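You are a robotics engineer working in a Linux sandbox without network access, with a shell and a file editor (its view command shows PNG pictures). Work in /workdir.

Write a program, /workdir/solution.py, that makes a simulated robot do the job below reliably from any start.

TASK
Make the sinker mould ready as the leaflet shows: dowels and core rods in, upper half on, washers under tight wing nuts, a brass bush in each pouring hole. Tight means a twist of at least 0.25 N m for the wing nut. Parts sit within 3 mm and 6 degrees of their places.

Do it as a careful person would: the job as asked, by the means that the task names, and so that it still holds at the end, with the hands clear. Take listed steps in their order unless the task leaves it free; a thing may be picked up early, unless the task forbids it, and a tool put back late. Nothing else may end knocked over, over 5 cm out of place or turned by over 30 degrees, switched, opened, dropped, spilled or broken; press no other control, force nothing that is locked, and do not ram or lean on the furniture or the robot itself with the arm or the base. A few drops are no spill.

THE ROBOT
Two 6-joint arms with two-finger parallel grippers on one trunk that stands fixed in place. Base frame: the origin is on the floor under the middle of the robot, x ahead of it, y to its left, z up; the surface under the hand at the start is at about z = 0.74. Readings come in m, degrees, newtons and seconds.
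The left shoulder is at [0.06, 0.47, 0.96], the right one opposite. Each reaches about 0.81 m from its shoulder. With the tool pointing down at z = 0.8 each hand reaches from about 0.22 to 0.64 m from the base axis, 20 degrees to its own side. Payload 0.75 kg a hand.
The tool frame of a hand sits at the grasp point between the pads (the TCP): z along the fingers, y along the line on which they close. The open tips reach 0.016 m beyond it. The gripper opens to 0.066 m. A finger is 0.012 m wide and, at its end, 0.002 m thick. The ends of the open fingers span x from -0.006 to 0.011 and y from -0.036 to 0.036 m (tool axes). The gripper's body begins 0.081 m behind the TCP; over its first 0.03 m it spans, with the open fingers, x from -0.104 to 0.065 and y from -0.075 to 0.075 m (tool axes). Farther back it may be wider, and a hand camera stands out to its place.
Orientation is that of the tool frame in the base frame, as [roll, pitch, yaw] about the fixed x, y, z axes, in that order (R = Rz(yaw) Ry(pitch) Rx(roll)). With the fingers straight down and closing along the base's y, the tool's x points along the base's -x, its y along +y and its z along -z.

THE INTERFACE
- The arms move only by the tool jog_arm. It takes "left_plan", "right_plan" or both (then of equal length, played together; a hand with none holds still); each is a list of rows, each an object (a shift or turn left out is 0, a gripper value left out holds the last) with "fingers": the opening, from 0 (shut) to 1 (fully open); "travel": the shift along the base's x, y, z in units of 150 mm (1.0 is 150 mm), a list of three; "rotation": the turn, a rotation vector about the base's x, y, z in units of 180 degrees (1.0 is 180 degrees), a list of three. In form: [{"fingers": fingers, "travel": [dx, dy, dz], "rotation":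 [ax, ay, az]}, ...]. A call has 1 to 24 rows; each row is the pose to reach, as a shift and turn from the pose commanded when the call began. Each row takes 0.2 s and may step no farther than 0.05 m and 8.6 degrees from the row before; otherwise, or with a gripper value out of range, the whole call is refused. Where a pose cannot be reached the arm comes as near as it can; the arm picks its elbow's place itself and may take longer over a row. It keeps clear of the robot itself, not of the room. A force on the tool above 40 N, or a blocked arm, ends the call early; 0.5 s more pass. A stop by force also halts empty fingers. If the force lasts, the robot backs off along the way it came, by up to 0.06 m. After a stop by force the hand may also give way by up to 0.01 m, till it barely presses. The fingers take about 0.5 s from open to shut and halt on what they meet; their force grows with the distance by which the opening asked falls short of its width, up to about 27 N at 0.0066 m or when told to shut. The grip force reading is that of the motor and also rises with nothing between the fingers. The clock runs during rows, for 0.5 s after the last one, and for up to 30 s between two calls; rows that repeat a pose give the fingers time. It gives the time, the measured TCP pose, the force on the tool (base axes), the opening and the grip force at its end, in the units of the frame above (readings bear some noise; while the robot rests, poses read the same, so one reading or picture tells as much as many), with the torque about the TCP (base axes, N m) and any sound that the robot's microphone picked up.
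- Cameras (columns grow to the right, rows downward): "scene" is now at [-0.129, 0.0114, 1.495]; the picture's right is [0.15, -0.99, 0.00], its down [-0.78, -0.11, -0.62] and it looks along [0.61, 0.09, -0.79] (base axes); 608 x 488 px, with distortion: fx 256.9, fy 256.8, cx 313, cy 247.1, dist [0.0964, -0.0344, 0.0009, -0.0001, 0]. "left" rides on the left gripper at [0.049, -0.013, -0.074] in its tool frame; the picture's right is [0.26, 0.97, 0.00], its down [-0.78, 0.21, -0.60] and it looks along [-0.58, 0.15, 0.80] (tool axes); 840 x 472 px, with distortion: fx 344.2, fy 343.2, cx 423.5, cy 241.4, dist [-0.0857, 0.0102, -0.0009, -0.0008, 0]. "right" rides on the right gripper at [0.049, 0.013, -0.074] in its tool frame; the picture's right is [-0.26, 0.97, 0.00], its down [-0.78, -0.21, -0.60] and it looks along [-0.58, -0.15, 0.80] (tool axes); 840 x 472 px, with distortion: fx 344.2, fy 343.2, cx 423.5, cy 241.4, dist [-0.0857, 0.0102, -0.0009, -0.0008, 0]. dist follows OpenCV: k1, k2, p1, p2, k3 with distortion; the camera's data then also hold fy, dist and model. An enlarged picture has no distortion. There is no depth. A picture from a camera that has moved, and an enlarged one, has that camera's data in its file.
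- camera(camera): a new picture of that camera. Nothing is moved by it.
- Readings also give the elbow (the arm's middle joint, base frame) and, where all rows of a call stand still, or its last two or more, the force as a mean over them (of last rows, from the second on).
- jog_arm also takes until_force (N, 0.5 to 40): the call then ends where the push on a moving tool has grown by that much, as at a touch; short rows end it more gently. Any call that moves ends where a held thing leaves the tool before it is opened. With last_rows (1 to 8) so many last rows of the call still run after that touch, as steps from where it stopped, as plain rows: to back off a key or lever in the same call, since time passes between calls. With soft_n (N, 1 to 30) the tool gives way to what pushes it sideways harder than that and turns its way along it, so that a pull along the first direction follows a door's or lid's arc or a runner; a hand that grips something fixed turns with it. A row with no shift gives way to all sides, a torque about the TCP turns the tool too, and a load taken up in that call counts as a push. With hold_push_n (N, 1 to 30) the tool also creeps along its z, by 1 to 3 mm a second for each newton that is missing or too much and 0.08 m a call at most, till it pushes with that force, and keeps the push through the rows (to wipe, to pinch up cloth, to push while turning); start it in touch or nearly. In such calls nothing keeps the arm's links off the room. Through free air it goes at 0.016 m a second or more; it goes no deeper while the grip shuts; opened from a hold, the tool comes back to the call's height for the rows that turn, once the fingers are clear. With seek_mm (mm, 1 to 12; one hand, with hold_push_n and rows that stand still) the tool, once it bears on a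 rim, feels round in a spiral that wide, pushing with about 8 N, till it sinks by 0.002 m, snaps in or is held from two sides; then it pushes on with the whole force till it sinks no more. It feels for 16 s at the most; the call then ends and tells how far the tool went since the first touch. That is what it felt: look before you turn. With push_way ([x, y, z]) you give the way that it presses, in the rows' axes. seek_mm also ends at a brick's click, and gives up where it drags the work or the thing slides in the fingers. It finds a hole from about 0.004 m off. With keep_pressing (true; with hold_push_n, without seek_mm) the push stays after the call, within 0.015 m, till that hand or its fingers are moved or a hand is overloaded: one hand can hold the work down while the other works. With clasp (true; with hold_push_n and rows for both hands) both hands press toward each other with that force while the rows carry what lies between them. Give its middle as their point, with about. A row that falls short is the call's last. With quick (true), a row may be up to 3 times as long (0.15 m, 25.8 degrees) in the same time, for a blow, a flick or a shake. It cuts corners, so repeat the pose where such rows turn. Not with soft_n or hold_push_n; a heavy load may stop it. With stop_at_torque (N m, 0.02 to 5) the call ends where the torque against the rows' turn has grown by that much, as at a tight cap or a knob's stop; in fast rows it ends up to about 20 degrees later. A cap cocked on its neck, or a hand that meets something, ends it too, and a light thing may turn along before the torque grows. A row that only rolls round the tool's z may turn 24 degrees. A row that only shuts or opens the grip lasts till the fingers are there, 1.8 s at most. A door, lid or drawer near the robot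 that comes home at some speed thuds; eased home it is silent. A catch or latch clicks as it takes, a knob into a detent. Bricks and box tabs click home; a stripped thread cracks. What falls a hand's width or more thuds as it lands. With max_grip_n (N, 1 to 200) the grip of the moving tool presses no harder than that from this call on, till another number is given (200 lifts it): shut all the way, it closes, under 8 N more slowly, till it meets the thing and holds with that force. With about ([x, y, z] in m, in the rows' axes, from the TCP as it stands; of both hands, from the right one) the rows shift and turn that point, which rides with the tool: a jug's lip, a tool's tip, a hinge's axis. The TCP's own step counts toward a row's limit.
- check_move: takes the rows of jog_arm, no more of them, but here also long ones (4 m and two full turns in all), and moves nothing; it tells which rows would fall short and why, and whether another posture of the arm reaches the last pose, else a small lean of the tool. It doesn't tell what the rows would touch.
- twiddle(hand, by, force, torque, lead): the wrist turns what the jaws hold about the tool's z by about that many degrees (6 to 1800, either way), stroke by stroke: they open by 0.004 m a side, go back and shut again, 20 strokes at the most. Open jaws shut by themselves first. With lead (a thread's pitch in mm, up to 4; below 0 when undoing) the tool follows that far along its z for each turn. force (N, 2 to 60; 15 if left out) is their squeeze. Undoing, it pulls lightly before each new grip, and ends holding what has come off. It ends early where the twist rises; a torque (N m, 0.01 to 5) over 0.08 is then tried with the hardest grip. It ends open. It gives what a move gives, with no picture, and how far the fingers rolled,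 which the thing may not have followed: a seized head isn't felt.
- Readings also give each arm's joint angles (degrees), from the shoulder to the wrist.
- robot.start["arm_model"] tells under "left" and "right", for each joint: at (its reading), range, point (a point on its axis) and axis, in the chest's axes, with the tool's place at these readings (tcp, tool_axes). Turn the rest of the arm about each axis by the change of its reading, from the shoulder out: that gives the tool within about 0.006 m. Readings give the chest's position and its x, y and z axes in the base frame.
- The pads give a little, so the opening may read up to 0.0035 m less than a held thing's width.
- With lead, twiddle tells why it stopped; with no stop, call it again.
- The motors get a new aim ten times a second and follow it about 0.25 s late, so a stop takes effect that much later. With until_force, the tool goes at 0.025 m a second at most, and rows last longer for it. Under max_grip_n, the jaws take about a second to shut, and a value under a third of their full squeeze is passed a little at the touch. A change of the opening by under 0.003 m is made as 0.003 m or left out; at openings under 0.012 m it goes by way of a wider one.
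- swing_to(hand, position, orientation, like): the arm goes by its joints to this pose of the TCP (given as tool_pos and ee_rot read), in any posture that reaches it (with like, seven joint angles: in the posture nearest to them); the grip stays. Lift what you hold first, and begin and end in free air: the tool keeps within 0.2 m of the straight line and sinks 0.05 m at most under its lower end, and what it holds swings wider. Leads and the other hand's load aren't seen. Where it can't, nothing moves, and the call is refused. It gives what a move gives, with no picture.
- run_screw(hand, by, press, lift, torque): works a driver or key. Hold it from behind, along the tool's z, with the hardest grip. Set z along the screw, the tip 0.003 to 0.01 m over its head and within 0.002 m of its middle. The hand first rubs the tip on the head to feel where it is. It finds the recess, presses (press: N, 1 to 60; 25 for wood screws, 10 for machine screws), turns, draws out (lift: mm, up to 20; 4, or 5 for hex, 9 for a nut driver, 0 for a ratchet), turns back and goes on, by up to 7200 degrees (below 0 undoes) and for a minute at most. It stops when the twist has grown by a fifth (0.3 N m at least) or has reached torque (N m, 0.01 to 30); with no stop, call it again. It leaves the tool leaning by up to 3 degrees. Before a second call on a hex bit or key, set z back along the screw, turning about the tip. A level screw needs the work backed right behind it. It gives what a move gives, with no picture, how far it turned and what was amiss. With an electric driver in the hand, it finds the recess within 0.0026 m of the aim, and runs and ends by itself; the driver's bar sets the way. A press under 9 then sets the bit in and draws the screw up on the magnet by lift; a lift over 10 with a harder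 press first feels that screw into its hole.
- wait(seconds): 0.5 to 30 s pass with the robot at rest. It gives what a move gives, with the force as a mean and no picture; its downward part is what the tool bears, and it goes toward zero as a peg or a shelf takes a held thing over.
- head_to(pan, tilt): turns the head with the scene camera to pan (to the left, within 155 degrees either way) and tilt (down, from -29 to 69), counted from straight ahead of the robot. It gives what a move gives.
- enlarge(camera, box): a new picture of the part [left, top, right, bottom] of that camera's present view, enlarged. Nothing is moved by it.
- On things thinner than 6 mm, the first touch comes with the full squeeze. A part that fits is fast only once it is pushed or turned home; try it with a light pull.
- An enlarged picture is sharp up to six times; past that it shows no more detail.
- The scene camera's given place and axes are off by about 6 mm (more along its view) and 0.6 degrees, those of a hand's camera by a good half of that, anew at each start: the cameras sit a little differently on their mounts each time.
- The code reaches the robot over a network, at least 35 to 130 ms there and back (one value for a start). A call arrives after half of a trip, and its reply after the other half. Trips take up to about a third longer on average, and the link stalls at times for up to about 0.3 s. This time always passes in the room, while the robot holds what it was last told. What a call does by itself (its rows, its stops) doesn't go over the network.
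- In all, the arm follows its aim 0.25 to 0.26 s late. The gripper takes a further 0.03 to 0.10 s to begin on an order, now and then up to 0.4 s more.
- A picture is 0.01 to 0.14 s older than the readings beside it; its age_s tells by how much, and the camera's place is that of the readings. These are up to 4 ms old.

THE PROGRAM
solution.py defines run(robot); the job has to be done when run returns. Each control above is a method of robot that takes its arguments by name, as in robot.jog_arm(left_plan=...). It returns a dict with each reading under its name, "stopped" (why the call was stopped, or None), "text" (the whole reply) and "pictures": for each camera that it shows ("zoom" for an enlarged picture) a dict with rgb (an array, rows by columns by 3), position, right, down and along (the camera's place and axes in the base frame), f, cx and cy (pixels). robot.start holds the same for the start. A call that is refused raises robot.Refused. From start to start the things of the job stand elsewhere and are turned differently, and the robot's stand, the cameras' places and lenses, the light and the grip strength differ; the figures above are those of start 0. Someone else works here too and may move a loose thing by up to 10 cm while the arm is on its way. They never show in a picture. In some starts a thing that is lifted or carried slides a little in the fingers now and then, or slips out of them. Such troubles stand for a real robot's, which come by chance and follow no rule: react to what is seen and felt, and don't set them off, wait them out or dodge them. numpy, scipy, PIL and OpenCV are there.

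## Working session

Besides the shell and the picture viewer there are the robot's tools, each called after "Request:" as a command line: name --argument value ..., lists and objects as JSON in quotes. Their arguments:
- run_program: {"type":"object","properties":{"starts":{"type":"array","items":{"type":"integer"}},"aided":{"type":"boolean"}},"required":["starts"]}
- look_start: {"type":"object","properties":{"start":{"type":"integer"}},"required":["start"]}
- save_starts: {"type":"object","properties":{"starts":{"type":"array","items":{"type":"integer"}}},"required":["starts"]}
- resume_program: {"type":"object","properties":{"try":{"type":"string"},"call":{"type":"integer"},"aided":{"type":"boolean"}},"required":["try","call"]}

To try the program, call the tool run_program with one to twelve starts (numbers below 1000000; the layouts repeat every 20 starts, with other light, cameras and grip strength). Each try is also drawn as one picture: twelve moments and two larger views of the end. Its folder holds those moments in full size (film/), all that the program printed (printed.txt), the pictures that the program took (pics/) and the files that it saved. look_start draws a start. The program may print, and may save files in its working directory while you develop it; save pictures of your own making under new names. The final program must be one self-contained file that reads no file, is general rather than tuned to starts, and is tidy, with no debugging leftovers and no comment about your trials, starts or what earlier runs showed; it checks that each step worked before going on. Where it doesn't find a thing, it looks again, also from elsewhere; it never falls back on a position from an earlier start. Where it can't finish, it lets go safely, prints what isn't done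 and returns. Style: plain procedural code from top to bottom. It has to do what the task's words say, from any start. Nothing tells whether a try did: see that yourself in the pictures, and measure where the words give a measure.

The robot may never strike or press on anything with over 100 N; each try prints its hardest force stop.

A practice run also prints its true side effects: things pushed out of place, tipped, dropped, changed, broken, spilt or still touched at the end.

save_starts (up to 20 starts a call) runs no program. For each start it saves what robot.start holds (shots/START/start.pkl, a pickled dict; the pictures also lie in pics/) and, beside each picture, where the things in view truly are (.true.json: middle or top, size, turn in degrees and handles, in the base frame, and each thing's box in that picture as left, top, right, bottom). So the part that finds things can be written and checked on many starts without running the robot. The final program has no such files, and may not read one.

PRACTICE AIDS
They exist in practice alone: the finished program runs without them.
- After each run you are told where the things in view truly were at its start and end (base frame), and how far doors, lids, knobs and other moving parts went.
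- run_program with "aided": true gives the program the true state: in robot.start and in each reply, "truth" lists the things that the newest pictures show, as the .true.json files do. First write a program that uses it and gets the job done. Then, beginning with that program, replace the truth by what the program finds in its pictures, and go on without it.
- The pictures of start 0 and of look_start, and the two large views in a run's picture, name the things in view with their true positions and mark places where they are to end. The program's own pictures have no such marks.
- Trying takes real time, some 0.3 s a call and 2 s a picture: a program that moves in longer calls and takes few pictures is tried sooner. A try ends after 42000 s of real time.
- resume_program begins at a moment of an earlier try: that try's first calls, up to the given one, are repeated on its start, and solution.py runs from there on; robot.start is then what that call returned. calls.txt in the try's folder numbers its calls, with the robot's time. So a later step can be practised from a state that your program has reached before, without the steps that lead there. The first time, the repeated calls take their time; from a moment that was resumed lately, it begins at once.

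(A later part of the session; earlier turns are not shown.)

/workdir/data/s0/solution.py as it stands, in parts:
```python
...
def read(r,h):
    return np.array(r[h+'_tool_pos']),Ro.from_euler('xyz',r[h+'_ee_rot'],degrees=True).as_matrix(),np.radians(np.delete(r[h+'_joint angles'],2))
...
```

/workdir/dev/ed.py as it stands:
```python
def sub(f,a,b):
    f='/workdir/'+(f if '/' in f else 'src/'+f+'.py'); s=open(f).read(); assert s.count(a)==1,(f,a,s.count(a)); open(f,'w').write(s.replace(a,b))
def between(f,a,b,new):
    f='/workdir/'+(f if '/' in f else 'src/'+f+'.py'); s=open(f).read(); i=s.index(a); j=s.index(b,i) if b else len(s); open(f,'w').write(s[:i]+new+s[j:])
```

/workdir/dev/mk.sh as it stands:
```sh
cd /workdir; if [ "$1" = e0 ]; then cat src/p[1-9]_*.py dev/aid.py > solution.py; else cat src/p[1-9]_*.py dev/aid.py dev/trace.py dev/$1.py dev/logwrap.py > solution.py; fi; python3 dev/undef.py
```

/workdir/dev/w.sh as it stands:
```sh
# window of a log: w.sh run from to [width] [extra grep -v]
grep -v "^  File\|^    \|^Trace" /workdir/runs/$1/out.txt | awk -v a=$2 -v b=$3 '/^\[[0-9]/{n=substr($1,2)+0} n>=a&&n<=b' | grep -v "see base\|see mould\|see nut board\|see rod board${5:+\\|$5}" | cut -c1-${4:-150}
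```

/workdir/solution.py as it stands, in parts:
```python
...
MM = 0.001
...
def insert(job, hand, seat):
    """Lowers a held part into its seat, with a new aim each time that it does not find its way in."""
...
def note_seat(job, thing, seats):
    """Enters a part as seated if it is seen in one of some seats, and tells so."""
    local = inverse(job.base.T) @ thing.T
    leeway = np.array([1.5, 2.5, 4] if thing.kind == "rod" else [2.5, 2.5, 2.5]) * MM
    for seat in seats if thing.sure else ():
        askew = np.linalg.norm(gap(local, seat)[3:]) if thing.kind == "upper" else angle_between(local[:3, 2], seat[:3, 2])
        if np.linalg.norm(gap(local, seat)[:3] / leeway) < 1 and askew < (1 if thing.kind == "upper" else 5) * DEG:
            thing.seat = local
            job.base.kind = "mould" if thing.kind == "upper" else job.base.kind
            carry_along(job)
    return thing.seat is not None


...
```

View /workdir/m.png

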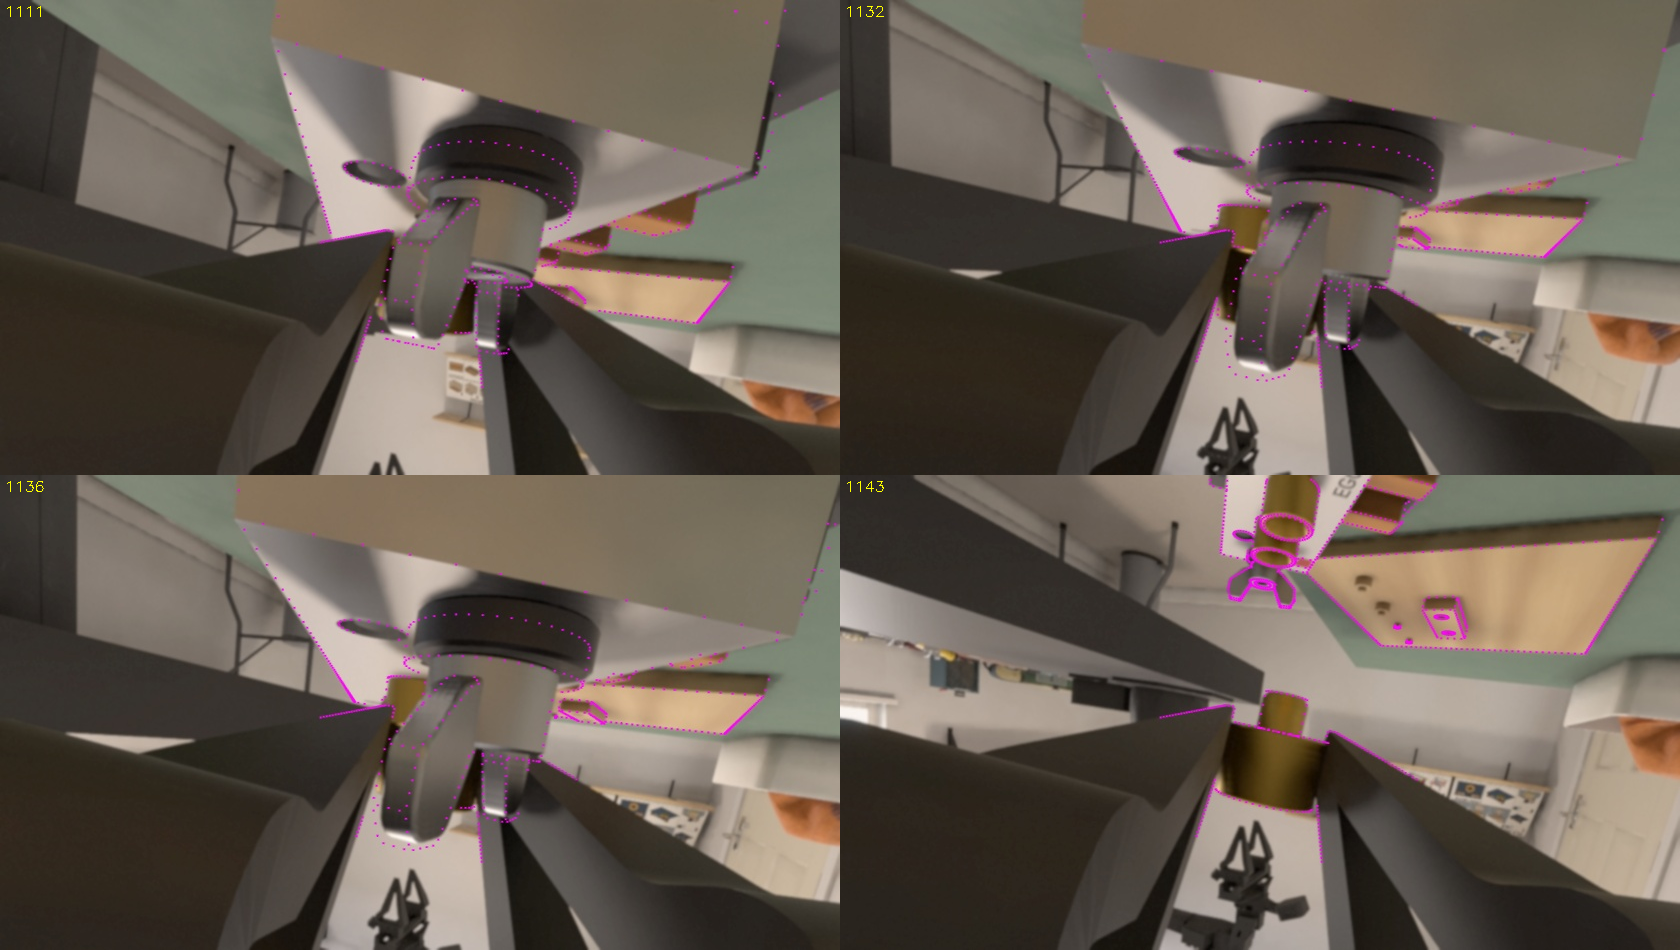

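```bash
cd /workdir; cat src/p5_find.py
```

```text
# ---------------------------------------------------------------- finding things

# Hues as the logarithms of red and blue over green, counted from the bench's own green.
COLOURS = ("bench", "wood", "dim", "grey", "dark", "orange", "brass", "gaudy", "taken")
BENCH, WOOD, DIM, GREY, DARK, ORANGE, BRASS, GAUDY, TAKEN = range(len(COLOURS))
HUES = {"bench": [(0, 0)], "wood": [(0.38, -0.18), (0.43, -0.28)], "grey": [(0.13, 0.07), (0.22, 0.11)],
        "orange": [(0.6, -0.4), (0.72, -0.65)], "brass": [(0.3, -0.7), (0.47, -0.68), (0.6, -1), (0.7, -1.5)],
        "gaudy": [(1.2, 0), (-0.4, 0.7)]}
# How well each colour of a pixel speaks for a face of the given colour. Dim is shadow, or metal that mirrors the ground.
LIKENESS = {"wood": (-1, 1, 0, -0.3, -0.2, 0, 0, 0, 0),
            "grey": (-1, -0.6, 0.25, 1, 0.3, -1, -1, 0, -0.5),
            "dark": (-1, -1, 0.35, 0.1, 1, -1, -1, -1, -0.5),
            "orange": (-1, -0.7, -0.5, -1, -0.5, 1, -0.3, 0, -0.5),
            "brass": (-1, -0.8, -0.4, -1, -0.2, -0.2, 1, -1, -0.5),
            "red": (0, 0, 0, -3, 0, 0, 0, 8, 0)}
# The ways a thing may lie, as its turn about x in degrees.
RESTS = {"rod": (90,), "bush": (0, 180, 90, 50, 115), "dowel": (0, 90), "nut": (90, 120, 0)}
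# The solids of a fitting on which a part may lie.
FLOORS = {"nut board": (0,), "rod board": (0,), "base": (0, 1, 2), "mould": (0, 1, -2)}


def colours_of(job, view):
    """The index in COLOURS of each pixel."""
    if view.colours is None:
        logs = np.log(view.smooth + 4)
        if view.camera not in job.green:
            few = logs[::8, ::8].reshape(-1, 3)
            few = few[few[:, 1] > 3.7]
            redness = few[:, 0] - few[:, 1]
            job.green[view.camera] = np.median(few[redness < np.percentile(redness, 8) + 0.06], 0)
        logs -= job.green[view.camera]
        red, blue = logs[..., 0] - logs[..., 1], logs[..., 2] - logs[..., 1]
        nearest, view.colours = np.full(red.shape, np.inf, np.float32), np.zeros(red.shape, np.uint8)
        for name, hues in HUES.items():
            for r, b in hues:
                distance = (red - r) ** 2 + (blue - b) ** 2
                view.colours[distance < nearest] = COLOURS.index(name)
                nearest = np.minimum(nearest, distance)
        stride = 4 if view.camera == "scene" else 8
        few = cv2.medianBlur(view.smooth[::stride, ::stride, 1].astype(np.uint8), 17)
        shade = np.log((view.smooth[..., 1] + 4) / (cv2.resize(few, tuple(view.size)) + np.float32(4)))
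        ground, level = view.colours <= WOOD, logs[..., 1]
        view.colours[ground & (shade < -0.28)] = DIM
        view.colours[ground & (shade < -0.7) & (level < -0.7) | (view.colours == GREY) & (level < -0.45)] = DARK
    return view.colours


def paint(canvas, pixels, value):
    cv2.fillConvexPoly(canvas, cv2.convexHull(np.round(pixels * 16).astype(np.int32)), value, shift=4)


def blank(view, canvas, form, T, value):
    """Paints over a form in a picture of the view's size."""
    for solid in form.solids:
        pixels, depth = project(view, apply(T, solid["corners"]))
        if depth.min() > 0.005:
            paint(canvas, pixels, value)


def faces_of(form):
    return list(dict.fromkeys(solid["colour"] for solid in form.solids if solid["colour"]))


def silhouette(view, form, T, stride):
    """A mask for each of the form's colours and one for a ring round it, and their corner in the thinned picture."""
    pixels = project(view, apply(T, form.corners))[0] / stride
    corner = np.floor(pixels.min(0)).astype(int) - 4
    canvas = np.zeros(np.ceil(pixels.max(0) - corner + 5).astype(int)[::-1], np.uint8)
    faces = faces_of(form)
    for solid in form.solids:
        if solid["colour"]:
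            paint(canvas, project(view, apply(T, solid["corners"]))[0] / stride - corner, faces.index(solid["colour"]) + 1)
    ring = cv2.dilate(canvas, np.ones((9, 9))) > cv2.dilate(canvas, np.ones((3, 3))) * 9
    return np.dstack([canvas == i + 1 for i in range(len(faces))] + [ring]).astype(np.float32), corner


def likeness_table(form):
    """For each colour of a pixel, what it counts in each mask of a silhouette."""
    rows = [LIKENESS[face] for face in faces_of(form)]
    return np.array(rows + [-1.0 * (np.array(rows[0]) == 1)], np.float32).T


def cut(image, corner, size, fill):
    return cv2.warpAffine(image, np.c_[np.eye(2), -corner], tuple(size), flags=cv2.INTER_NEAREST, borderValue=fill)


def colour_match(job, view, form, T, blockers):
    """How well the colours of what is in sight of a form are right, from -1 to 1."""
    if project(view, apply(T, form.corners))[1].min() < 0.02:
        return 0
    masks, corner = silhouette(view, form, T, 1)
    size = np.array(masks.shape[1::-1])
    window = Record(T=view.T, f=view.f, centre=view.centre - corner)
    patch = cut(colours_of(job, view), corner, size, 255)
    for other, place, _ in blockers:
        if other in (FORMS["finger -"], FORMS["finger +"]):
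            blank(window, patch, other, place, 255)
    seen = patch < 255
    return (masks[seen][:, :-1] * likeness_table(form)[patch[seen], :-1]).sum() / (masks[seen][:, :-1].sum() + 20)


def wrong_way_up(view, thing, T):
    """Whether a close view of a bush's end belies it: the funnel is darker than its rim, and the shoulder is not."""
    facing = unit(view.T[:3, 3] - T[:3, 3]) @ T[:3, 2]
    if thing.kind != "bush" or thing.hand or view.camera == "scene" or abs(facing) < 0.7:
        return False
    rings = np.array([oval(0, 0, 11.2 if facing > 0 else -3.4, radius) for radius in (8, 10.2)]) * MM
    inside, rim = np.median(sample(view.smooth, project(view, apply(T, rings))[0])[..., 1], 1)
    return (inside < 0.8 * rim) != (facing > 0)


def unexplained(job, view, thing):
    """A mask of the pixels of a hand's view that are not on the outline of anything known but the given thing."""
    mask, place, thing.T = np.ones(view.size[::-1], np.float32), thing.T, None
    for other in known(job) + fingers_of(job, view.camera):
        _, _, pixels, normals = outline(view, FORMS[other.kind], place_of(job, other), blockers_for(job, view, other))
        for pixel, along in zip(pixels, 9 * normals[:, ::-1] * [1, -1]):
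            cv2.line(mask, np.int32(pixel - along), np.int32(pixel + along), 0, 5)
    thing.T = place
    return mask


def own_support(view, mask, form, T, blockers):
    """The share of a form's outline within a mask that lies on edges; what is hidden of it counts a little against it."""
    trust, _, pixels, normals = outline(view, form, T, blockers)
    own = trust * sample(mask, pixels[None])[0]
    return own @ nearest_edges(view, pixels, normals, 1.2)[1] / (0.7 * own.sum() + 0.3 * outline(view, form, T, [])[0].sum())


def borne_out(job, view, thing, found, blockers):
    """Whether a fit is to be believed.

    Where the edges leave that open, the colour decides for a part far away, and for a nut, which is as grey as the
    mould under it, the edges that nothing else explains.
    """
    form = FORMS[thing.kind]
    if not 0.42 < found.support < 0.62 or thing.kind not in PARTS or thing.kind in LARGE:
        return found.support > 0.42
    if view.camera == "scene":
        return colour_match(job, view, form, found.T, blockers) > 0.2
    return (thing.kind == "nut" and not thing.hand and lies_on_mould(job, thing)
            and own_support(view, unexplained(job, view, thing), form, found.T, blockers) > 0.42)


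def point_at(view, pixel, height):
    """The point of a pixel's ray at the given height."""
    ray = view.T[:3, :3] @ np.r_[(pixel - view.centre) / view.f, 1]
    return view.T[:3, 3] + ray * (height - view.T[2, 3]) / min(ray[2], -0.05)


def floor_under(job, point_over):
    """The height of the bench, a board or a step of the mould under a point, which may depend on that height."""
    floor = TABLE
    for thing in known(job, *FITTINGS):
        for index in FLOORS[thing.kind]:
            corners = FORMS[thing.kind].solids[index]["corners"]
            low, high = corners.min(0), corners.max(0)
            local = (point_over(TABLE + high[2]) - thing.T[:3, 3]) @ thing.T[:3, :2]
            if (local > low[:2]).all() and (local < high[:2]).all():
                floor = max(floor, TABLE + high[2])
    return floor


def lies_on_mould(job, thing):
    return job.base.T is not None and (np.abs(apply(inverse(job.base.T), thing.T[:3, 3])[:2]) < (0.135, 0.06)).all()


def settle(job, nut):
    """A nut shows its distance badly; one that is seen about standing or lying on the ground is taken to do so."""
    up, slot = nut.T[:3, 2], np.eye(len(job.P))[nut.slot]
    stands = up[2] > 0.7
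    rest = pose(nut.T[:3, 3], turn(np.cross(up, EZ if stands else unit(up * [1, 1, 0]))) @ nut.T[:3, :3])
    rest[2, 3] = floor_under(job, lambda _: nut.T[:3, 3]) + (10 if stands else 7.8) * MM
    d, tilting = gap(rest, nut.T), unit(np.cross(up, EZ))
    if abs(d[2]) < 4 * MM and np.linalg.norm(d[3:]) < 10 * DEG:
        H = np.diag([0, 0, 1 / (0.3 * MM) ** 2, 0, 0, 0])
        H[3:, 3:] = (np.diag([1, 1, 0]) if stands else np.outer(tilting, tilting)) / DEG ** 2
        learn(job, slot, job.P[nut.slot, nut.slot], H, H @ d)


def standing(job, view, kind, pixel, R):
    """The pose with the turn R and its origin on the ray of a pixel at which a thing stands on what is under it."""
    height = -(FORMS[kind].corners @ R[2]).min()
    floor = TABLE if kind in FITTINGS else floor_under(job, lambda level: point_at(view, pixel, level + height))
    return pose(point_at(view, pixel, floor + height), R)


def rests_of(kind, most, leans=()):
    """The turns in which a thing may lie or lean, with up to so many headings for each way."""
    return [(spin(2, yaw) @ spin(0, rest * DEG))[:3, :3] for rest in RESTS.get(kind, (0,)) + leans
            for yaw in np.linspace(0, 2 * np.pi, 1 if kind in ROUND and rest % 180 == 0 else most, endpoint=False)]


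def guesses(job, view, colours, kind, pixel):
    """The poses near a pixel that explain the colours best, each unlike the others, with their scores."""
    form, table = FORMS[kind], likeness_table(FORMS[kind])
    radius = form.radius * view.f / project(view, point_at(view, pixel, TABLE + 0.02))[1]
    stride = max(1, round(radius / 28))
    at, found = np.round(pixel / stride).astype(int), []
    colours = np.ascontiguousarray(colours[::stride, ::stride])
    for R in rests_of(kind, min(72, int(1600 * form.radius))):
        masks, corner = silhouette(view, form, standing(job, view, kind, pixel, R), stride)
        size = np.array(masks.shape[1::-1])
        scores = cv2.matchTemplate(table[cut(colours, at - size + 1, 2 * size - 1, TAKEN)], masks, cv2.TM_CCORR)
        _, score, _, shift = cv2.minMaxLoc(scores * masks[::-1, ::-1].max(-1))
        T = standing(job, view, kind, pixel + (at - size + 1 + shift - corner) * stride, R)
        found.append((score, score / masks[..., :-1].sum(), T))
    kept = []
    found.sort(key=lambda guess: -guess[0])
    for score, share, T in found:
        if share > 0.15 and score > 0.6 * found[0][0]:
            if all(np.linalg.norm(gap(T, other)[3:]) > 0.6 for _, other in kept):
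                kept.append((score, T))
    return [(score / kept[0][0], T) for score, T in kept[:5 if view.camera == "scene" else 12]]


def first_doubt(view, kind, T):
    """What is open about a guess: mostly how high along its ray it lies and how it leans."""
    if kind in FITTINGS:
        return doubt(np.array([6, 6, 0.01]), np.array([0.01, 0.01, 3]))
    ray = unit(T[:3, 3] - view.T[:3, 3])
    spread = doubt(*{"upper": (4, np.array([5, 5, 3])), "rod": (2, np.array([12, 12, 5]))}.get(kind, (1.5, 8)))
    spread[:3, :3] += np.outer(ray, ray) * (6 * MM) ** 2
    if kind == "rod":
        spread = lever(apply(T, [0, 0, -29 * MM]), T[:3, 3]) @ spread @ lever(apply(T, [0, 0, -29 * MM]), T[:3, 3]).T
    return spread


def fitted_guesses(job, view, colours, thing, pixel):
    """The fits of a thing near a pixel."""
    form, blockers, fits = FORMS[thing.kind], blockers_for(job, view, thing), []
    for share, T in guesses(job, view, colours, thing.kind, pixel):
        spread = first_doubt(view, thing.kind, T)
        found = fit(view, form, T, spread, blockers)
        if found:
            found.match = colour_match(job, view, form, found.T, blockers)
            found.worth = found.support + 0.5 * share + 0.3 * found.match - 0.005 * found.d @ np.linalg.solve(spread, found.d)
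            found.ground = ground_share(view, colours, form, found.T)
            found.kind, found.guess, found.spread = thing.kind, T, spread
            fits.append(found)
    return sorted(fits, key=lambda found: -found.worth)


def take_guess(job, view, thing, found):
    """Enters a fresh find in the filter, tied to the camera that saw it."""
    thing.T = found.guess
    sway = -relative_sway(job, view, thing)
    sway[:, thing.slot] = sway[[2, 3, 4] if thing.kind in FITTINGS else [2]] = 0
    believe(job, thing, found.guess, found.spread, sway=sway)
    sight(job, view, thing, found.d, least=0.4)
    carry_along(job)


def free_colours(job, view, besides=None):
    """The colours of a view with the fingers and the known things but the boards painted over.

    Orange and brass stay on the mould, which has neither.
    """
    colours = colours_of(job, view).copy()
    small, large = np.zeros((2, *colours.shape), np.uint8)
    for thing in known(job) + (fingers_of(job, view.camera) if view.camera in HANDS else []):
        if thing is not besides and thing.kind not in BOARDS and (not thing.hand or thing.hand == view.camera):
            blank(view, large if thing.kind in LARGE else small, FORMS[thing.kind], place_of(job, thing), 1)
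    large[(colours == ORANGE) | (colours == BRASS)] = 0
    colours[cv2.dilate(small | large, np.ones((3, 3))) > 0] = TAKEN
    return colours


def blobs(job, view, colours, kind, count):
    """The pixels where the colour of a kind stands out most from bench and boards, at about its size."""
    form = FORMS[kind]
    size = min(form.solids[0]["radius"], np.sort(np.ptp(form.solids[0]["corners"], axis=0))[1] * 0.8)
    size *= 0.6 * view.f / project(view, point_at(view, view.size / 2, TABLE))[1]
    stride = max(1, int(size / 3))

    def mean(image, width):
        small = cv2.blur(image.astype(np.float32), (stride, stride))[::stride, ::stride]
        return cv2.GaussianBlur(small, (0, 0), width * size / stride)

    key = np.maximum(likeness_table(form)[:, :2 if kind == job.base.kind else 1].max(1), 0)[colours]
    level = mean(key, 1) - mean(key, 2.5)
    ground = mean(colours <= DIM, 2.5) / (mean(colours != TAKEN, 2.5) - mean(key == 1, 2.5) * (kind in ("rod", "upper")) + 0.01)
    peaks = np.argwhere((level == cv2.dilate(level, np.ones((7, 7)))) & (level > 0.06) & (ground > (0.65 if kind == "rod" else 0.45)))
    pixels = []
    for peak in peaks[np.argsort(-level[tuple(peaks.T)])]:
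        pixel = peak[::-1] * float(stride)
        x, y, _ = point_at(view, pixel, TABLE + 0.01)
        if job.front - 0.005 < x < 0.74 and abs(y) < 0.68 and all(np.linalg.norm(pixel - other) > (3.5 if kind == "rod" else 2) * size for other in pixels):
            pixels.append(pixel)
    return pixels[:count]


def ground_share(view, colours, form, T):
    """The share of bench and board in the picture just round a form."""
    masks, corner = silhouette(view, form, T, 2)
    patch = cut(colours[::2, ::2], corner, masks.shape[1::-1], TAKEN)[masks[..., -1] > 0]
    return ((patch <= DIM).sum() + 10) / ((patch != TAKEN).sum() + 10)


def convincing(found):
    return found.support > 0.45 and found.match > 0.25 and found.ground > 0.5


def discover(job, view):
    """Finds in a view the things whose place is not known, large ones first."""
    for kinds in ((job.base.kind,), BOARDS, ("upper",), ("rod", "bush"), ("washer", "nut", "dowel")):
        wanted = {kind: missing(job, kind) for kind in kinds if missing(job, kind)}
        if not wanted:
            continue
        aim_view(job, view)
        colours = free_colours(job, view)
        fits = [found for kind, things in wanted.items()
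                for pixel in blobs(job, view, colours, kind, len(things) + (2 if kind in FITTINGS else 7))
                for found in fitted_guesses(job, view, colours, things[0], pixel)[:1]]
        for found in sorted(fits, key=lambda found: -found.support - 0.3 * found.match):
            taken = [thing.T[:3, 3] for thing in known(job, *kinds) if not thing.hand]
            taken += [point for kind, point in job.mistakes if kind == found.kind]
            alone = all(np.linalg.norm(found.T[:3, 3] - point) > (0.1 if found.kind in FITTINGS else 0.015) for point in taken)
            if wanted[found.kind] and alone and convincing(found):
                take_guess(job, view, wanted[found.kind].pop(), found)


def second_opinion(job, view, thing, found):
    """How well the scene camera's last view bears out a fit from another view."""
    ray, spread = unit(found.T[:3, 3] - view.T[:3, 3]), doubt(1, 3)
    spread[:3, :3] += np.outer(ray, ray) * (3 * MM) ** 2
    aim_view(job, job.scene)
    blockers = blockers_for(job, job.scene, thing)
    other = fit(job.scene, FORMS[thing.kind], found.T, spread, blockers)
    return other.support + 0.5 * colour_match(job, job.scene, FORMS[thing.kind], other.T, blockers) if other else 0.6


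def unrest(job, heights, thing, T):
    """How many millimetres a part at T would be off resting on the ground, with a tenth for each degree of an odd lean."""
    points = apply(T, FORMS[thing.kind].point)
    sunk = floor_under(job, lambda _: points[points[:, 2].argmin()]) - points[:, 2].min()
    afloat = (points[:, 2] - heights[cells_of(points)]).min()
    lean = np.abs(angle_between(T[:3, 2], EZ) / DEG - np.array([0, 90, 120 if thing.kind == "nut" else 180])).min()
    return np.clip(max(sunk, afloat) / MM - 2, 0, 6) + 0.1 * np.clip(lean - 8, 0, 15)


def guesses_by_edges(job, view, mask, thing):
    """The poses within some centimetres of a part's believed place that lay its outline best on the edges in a mask."""
    edge_maps(view, 1)
    maps = edge_maps(Record(edges={0: view.edges[0] * cv2.pyrDown(mask)[..., None] ** 4}), 4)
    shifts, found = np.array(list(product(np.arange(-12, 13, 3) * MM, repeat=2))), []
    spots = thing.T[:3, 3] + np.array(list(product((-0.024, 0, 0.024), (-0.024, 0, 0.024), [0])))
    for pixel, R in product(project(view, spots)[0], rests_of(thing.kind, 24, (30, 65) if thing.kind == "washer" else ())):
        T = standing(job, view, thing.kind, pixel, R)
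        trust, points, pixels, normals = outline(view, FORMS[thing.kind], T, [])
        if within(view, pixel, 40) and trust.sum() > 20:
            moves = pixel_slopes(view, points, T[:3, 3])[..., :2]
            scores = edge_score(maps, pixels + np.tensordot(shifts, moves, (1, 2)), normals, trust)
            found.append((scores.max(), standing(job, view, thing.kind, pixel + moves.mean(0) @ shifts[scores.argmax()], R)))
    return [T for _, T in sorted(found, key=lambda guess: -guess[0])[:40]]


def fits_by_edges(job, view, thing):
    """The fits of a part that explain edges which nothing else does; on the mould, its colour does not stand out."""
    form, blockers, mask, fits = FORMS[thing.kind], blockers_for(job, view, thing), unexplained(job, view, thing), []
    for T in guesses_by_edges(job, view, mask, thing):
        spread = doubt(np.array([2, 2, 1.5]), np.array([4, 4, 8]))
        found = fit(view, form, T, spread, blockers)
        if found:
            share = own_support(view, mask, form, found.T, blockers)
            found.worth, found.guess, found.spread = 0.4 + 2 * share, T, spread
            fits += [found] * int(share > (0.53 if thing.kind == "nut" else 0.62))
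    return fits


def identify(job, view, thing):
    """Settles from a close view how a part lies at or near its believed place; tells whether it is there."""
    aim_view(job, view)
    colours, place = free_colours(job, view, thing), thing.T[:3, 3]
    pixels = [project(view, place)[0]] + blobs(job, view, colours, thing.kind, 2)
    fits = [found for pixel in pixels if np.linalg.norm(point_at(view, pixel, place[2]) - place) < 0.06
            for found in fitted_guesses(job, view, colours, thing, pixel) if convincing(found) and found.support > 0.55]
    if lies_on_mould(job, thing) and thing.kind not in ("rod", "bush"):
        fits += fits_by_edges(job, view, thing)
    heights = room_of(job, thing).tips
    for found in fits:
        found.worth -= 3 * np.linalg.norm(found.T[:3, 3] - place) + 0.05 * unrest(job, heights, thing, found.T)
        found.worth -= 0.3 * wrong_way_up(view, thing, found.T)
        found.worth += 0.6 * second_opinion(job, view, thing, found) if thing.surveyed else 0
    if fits:
        take_guess(job, view, thing, max(fits, key=lambda found: found.worth))
    if fits and thing.surveyed:
        sight(job, job.scene, thing)
    return bool(fits)


def scene_picture(job, point):
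    """The sharpest picture that the scene camera gives round a point."""
    middle = project(job.wide, np.array(point))[0]
    return job.robot.enlarge(camera="scene", box=[*(middle - (51, 41)), *(middle + (51, 41))])["pictures"]["zoom"]


def glance(job, point):
    """The scene camera's view of a point with the hands where they are."""
    view = make_view(scene_picture(job, point), "scene")
    for hand in HANDS:
        view.screens.append((FORMS["gripper"], tool_of(job, hand), 0))
        view.screens += [(FORMS[finger.kind], place_of(job, finger), 2 * MM) for finger in fingers_of(job, hand)]
    return view


def scene_view(job):
    """Joins enlarged pictures of the scene camera into one sharp view of the whole bench."""
    plain = job.robot.camera(camera="scene")["pictures"]["scene"]
    wide = job.wide = Record(T=camera_pose(plain), f=plain["f"], centre=np.array([plain["cx"], plain["cy"]]))
    tiles = [scene_picture(job, (x, y, TABLE)) for x in (0.37, 0.6) for y in (0.52, 0.26, 0, -0.26, -0.52)]
    f = tiles[-1]["f"]
    frame = project(wide, np.array([(0.21, 0.7, TABLE), (0.21, -0.7, TABLE), (0.85, 0, TABLE)]))[0]
    frame = (frame - wide.centre) * f / wide.f
    centre = -frame.min(0)
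    image = np.zeros((*np.ptp(frame, axis=0).astype(int)[::-1], 3), np.uint8)
    for tile in [plain] + tiles:
        k = f / tile["f"]
        warp = np.c_[k * np.eye(2), centre - k * np.array([tile["cx"], tile["cy"]])]
        cv2.warpAffine(tile["rgb"], warp, image.shape[1::-1], image, cv2.INTER_LINEAR, cv2.BORDER_TRANSPARENT)
    return make_view(dict(plain, rgb=image, f=f, cx=centre[0], cy=centre[1]), "scene")
```

```bash
cd /workdir; bash dev/w.sh 042_start152 840 900 190 | grep -v jaws; echo; bash dev/w.sh 042_start144 840 925 190 | grep -v jaws; echo;  bash dev/w.sh 042_start156 925 950 190
```

```text
[846]   on stud 1.7 yaw 2 (12) tilt 0
[867] TIGHTEN False [0.04, 0.19, 0.43, 0.3, 0.19, 0.39, 0.5, 0.48, 0.37, 0.42, 0.49, 0.44, 0.47, 0.34, 0.31, 0.45, -0.16]
[870]   on stud 0.3 yaw -140 (7) tilt 0
[881] TIGHTEN True [0.08, 0.54, 0.58, 0.17, -0.02]
[884]   on stud 1.1 yaw 32 (29) tilt 0
[884] SEATED nut#14 [-0.2, 0.2, 1.1] 0.2
[884] PICK bush#16 [424.7, 299.2, 764.1] up [0.01, 0.0, 1.0] left grip 36 cost 0.0/0.0
[887]   see bush  0.83 w97 [0.1, 0.0, 0.2, -0.3, 0.2, -0.0] err[1.8, -2.8, 1.2] tilt 1/0
[889]   see bush  0.84 w95 [-0.0, 0.2, -0.0, 0.1, 0.2, -0.0] err[1.7, -2.6, 1.2] tilt 0/0
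[897]   see bush held 0.80 w78 [0.1, 0.0, 0.2, -0.0, 1.7, -0.0] err[1.6, -2.4, 0.1] tilt 2/0
[897] INSERT [34.0, 18.0, 51.4]
[899]   see bush held 0.82 w78 [-0.0, 0.0, 0.0, -0.0, -0.4, 0.0] err[-0.7, -2.5, 0.6] tilt 1/2

[842]   on stud 7.5 yaw 14 (14) tilt 0
[849]   on stud 7.1 yaw 10 (14) tilt 0
[857]   on stud 6.7 yaw 15 (13) tilt 0
[865]   on stud 6.1 yaw 12 (14) tilt 0
[871]   on stud 5.4 yaw 16 (14) tilt 0
[877]   on stud 4.8 yaw 16 (14) tilt 0
[884]   on stud 4.2 yaw 17 (14) tilt 0
[891]   on stud 3.6 yaw 3 (13) tilt 0
[900] TIGHTEN True [0.29, 0.47, 0.68, 0.67, 0.01, 0.03]
[903]   on stud 2.8 yaw 93 (90) tilt 0
[903] !UNSEATED nut#14 [0.0, -0.4, 2.8] 0.1
!! the nut does not go down
[903] CLEAR
[917] SURVEY doubts [] rss 355
[919]   on stud 3.0 yaw 94 (93) tilt 0
[921]   on stud 2.9 yaw 94 (94) tilt 0

[927] TIGHTEN True [0.18, 0.36, 0.64, 0.62, -0.01, 0.03]
[928]   jaws 58.0 -> 57.9 N 0.1
[930]   on stud 1.4 yaw 170 (167) tilt 0
[930] SEATED nut#14 [0.2, 0.4, 1.4] 0.2
[930] PICK bush#18 [447.0, 410.1, 764.0] up [0.0, 0.0, 1.0] left grip 35 cost 0.2/0.1
[933]   see bush  0.79 w97 [-0.1, 0.0, 0.1, -0.2, 0.6, 0.0] err[-11.1, 3.2, 1.1] tilt 1/0
[935]   see bush  0.79 w97 [-0.2, 0.2, 0.1, 0.2, 0.3, -0.1] err[-11.2, 3.3, 1.2] tilt 1/0
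[936]   jaws 31.6 -> 31.8 N 0.0
[941]   jaws 0.0 -> 21.0 N 23.7
[943]   see bush held 0.81 w85 [0.4, 0.1, 0.1, -1.2, 0.6, 0.1] err[-10.7, 3.1, 0.9] tilt 2/1
[943] INSERT [-68.0, 18.0, 51.4]
!! the left arm stopped: stopped in row 9 (left hand): the held thing left the tool; the commanded pose is now the measured one
[944] CLEAR
```

```bash
cd /workdir; bash dev/w.sh 042_start144 917 960 190 | grep -v jaws | head -20; echo; bash dev/w.sh 042_start156 943 975 190; for s in 141 144 145 146 148 152 153 156 157; do echo $s $(grep -h "TIGHTEN\|SEATED nut" runs/042_start$s/out.txt | cut -d' ' -f2- | tr '\n' ' ' | cut -c1-330); done
```

```text
[917] SURVEY doubts [] rss 355
[919]   on stud 3.0 yaw 94 (93) tilt 0
[921]   on stud 2.9 yaw 94 (94) tilt 0
[929] TIGHTEN True [0.07, 0.43, 0.81, 0.79, 0.01]
[932]   on stud 2.3 yaw 83 (82) tilt 0
[932] SEATED nut#14 [-0.1, -0.4, 2.3] 0.0
[932] PICK bush#19 [572.0, 312.3, 763.7] up [0.01, 0.03, 1.0] left grip 36 cost 0.1/0.0
[934]   see bush  0.81 w97 [0.0, 0.0, 0.2, -0.6, 0.5, 0.2] err[1.0, -2.6, 0.9] tilt 1/0
[936]   see bush  0.81 w97 [-0.0, -0.1, 0.1, -0.3, 1.0, -0.1] err[0.9, -2.7, 1.0] tilt 1/0
[945]   see bush held 0.79 w86 [-0.2, 0.0, -0.3, 0.1, 0.2, -0.0] err[0.2, -2.9, 0.9] tilt 1/0
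[945] INSERT [68.0, 18.0, 51.4]
[947]   see bush held 0.82 w86 [0.0, -0.0, -0.1, -0.4, -0.2, 0.0] err[-0.2, -2.5, 0.4] tilt 1/1
[952]   see bush held 0.81 w86 [0.0, -0.0, -0.1, 0.1, -0.2, 0.0] err[-0.6, -2.1, 0.8] tilt 1/2
[952]   misfit [[0.1, -0.5, 11.3]] F [ 5.8 -8.6  0. ]
[955]   misfit [[0.8, -0.4, 11.0]] F [ 4.3 -5.6  0.7]
[958]   misfit [[0.1, 0.0, 11.0]] F [ 6.1 -6.5  0.2]
[959]   misfit [[0.0, 0.1, 7.3]] F [ 6.  -6.5  0.5]
[960]   misfit [[0.1, -0.1, 4.3]] F [ 5.5 -8.5 -0.1]

[943]   see bush held 0.81 w85 [0.4, 0.1, 0.1, -1.2, 0.6, 0.1] err[-10.7, 3.1, 0.9] tilt 2/1
[943] INSERT [-68.0, 18.0, 51.4]
!! the left arm stopped: stopped in row 9 (left hand): the held thing left the tool; the commanded pose is now the measured one
[944] CLEAR
[958] discover scene [('bush#18', [460.7, 274.7, 763.6])]
[958] SURVEY doubts [] rss 334
[960] inspect bush#18 True [460.7, 274.7, 763.6] [0.2, -0.0, -0.1] err[-11.1, 2.7, 0.5] tilt 90/90
[960] PICK bush#16 [405.3, 245.0, 752.3] up [0.02, -0.0, 1.0] left grip 36 cost 0.2/0.0
[962]   see bush  0.78 w95 [-0.2, 0.3, 0.1, -0.1, 0.2, 0.0] err[-11.0, 3.3, 1.4] tilt 1/0
[964]   see bush  0.80 w95 [-0.1, -0.0, 0.2, 0.4, -0.1, 0.0] err[-11.1, 3.2, 1.5] tilt 1/0
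[965]   jaws 31.6 -> 32.0 N 0.0
[971]   jaws 0.0 -> 20.6 N 23.9
[973]   see bush held 0.78 w84 [0.2, -0.1, 0.1, -0.2, 0.2, -0.0] err[-11.0, 2.9, 0.4] tilt 1/0
[973] INSERT [-68.0, 18.0, 51.4]
[975]   see bush held 0.80 w84 [-0.0, -0.0, 0.0, 0.2, 0.1, -0.0] err[-10.4, 2.6, 0.3] tilt 0/0
141 TIGHTEN True [0.06, 0.2, 0.69, 0.68, 0.03, 0.06] SEATED nut#14 [-0.2, -0.2, 2.2] 0.1 TIGHTEN True [0.65, 0.71, 0.13] SEATED nut#13 [-0.2, 0.3, 2.1] 0.2
144 TIGHTEN True [-0.01, 0.12, 0.68, 0.61, 0.04, 0.13] SEATED nut#13 [0.0, -0.2, 2.2] 0.1 TIGHTEN True [0.29, 0.47, 0.68, 0.67, 0.01, 0.03] !UNSEATED nut#14 [0.0, -0.4, 2.8] 0.1 TIGHTEN True [0.07, 0.43, 0.81, 0.79, 0.01] SEATED nut#14 [-0.1, -0.4, 2.3] 0.0
145 TIGHTEN True [0.22, 0.2, 0.49, 0.57, 0.67, 0.01, 0.1] SEATED nut#13 [-0.1, 0.2, 1.8] 0.1 TIGHTEN True [0.05, 0.33, 0.58, 0.59, 0.11] SEATED nut#14 [0.0, -0.4, 2.0] 0.1
146 TIGHTEN True [0.44, 0.55, 0.57, 0.11] SEATED nut#13 [-0.2, -0.5, 1.3] 0.2 TIGHTEN True [0.22, 0.29, 0.67, 0.81, 0.09] SEATED nut#14 [-0.2, -0.3, 1.9] 0.1
148 TIGHTEN True [0.15, 0.29, 0.36, 0.41, 0.31, 0.54, 0.61, 0.08] SEATED nut#13 [-0.1, -0.1, 2.0] 0.1 TIGHTEN True [0.07, 0.57, 0.63, 0.02] SEATED nut#14 [0.0, -0.3, 1.8] 0.2
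152 TIGHTEN True [0.05, 0.26, 0.53, 0.68, 0.02, 0.17] SEATED nut#13 [-0.1, 0.2, 1.7] 0.2 TIGHTEN False [0.04, 0.19, 0.43, 0.3, 0.19, 0.39, 0.5, 0.48, 0.37, 0.42, 0.49, 0.44, 0.47, 0.34, 0.31, 0.45, -0.16] TIGHTEN True [0.08, 0.54, 0.58, 0.17, -0.02] SEATED nut#14 [-0.2, 0.2, 1.1] 0.2
153 TIGHTEN True [0.06, 0.01, 0.24, 0.46, 0.7, 0.73, 0.46, 0.61] SEATED nut#13 [0.3, 0.1, 2.0] 0.1 TIGHTEN True [0.08, 0.57, 0.58, 0.01] SEATED nut#14 [0.2, -0.4, 1.5] 0.1
156 TIGHTEN True [0.49, 0.55, 0.56, 0.03] SEATED nut#13 [0.2, 0.2, 2.2] 0.0 TIGHTEN True [0.18, 0.36, 0.64, 0.62, -0.01, 0.03] SEATED nut#14 [0.2, 0.4, 1.4] 0.2
157 TIGHTEN True [0.39, 0.57, 0.59, 0.1] SEATED nut#14 [-0.3, 0.2, 1.5] 0.1 TIGHTEN True [0.5, 0.61, 0.66, 0.01, -0.03] SEATED nut#13 [-0.3, 0.2, 1.9] 0.1
```

```bash
cd /workdir; python3 - <<'E'
import sys; sys.path.insert(0,'dev')
from ed import *
sub('p8_handle','''    leeway = np.array([1.5, 2.5, 4] if thing.kind == "rod" else [2.5, 2.5, 2.5]) * MM
''','''    leeway = np.array(dict(rod=(1.5, 2.5, 4), nut=(2.5, 2.5, 3.5)).get(thing.kind, 2.5)) * MM
''')
E
rm -rf src_bak43; cp -r src src_bak43; bash dev/mk.sh e6; python3 -c "import ast;ast.parse(open('solution.py').read())"; df -h /workdir | tail -1; du -sh runs
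```

```text
/dev/vda        252G   14G   69G  17% /
10G	runs
```

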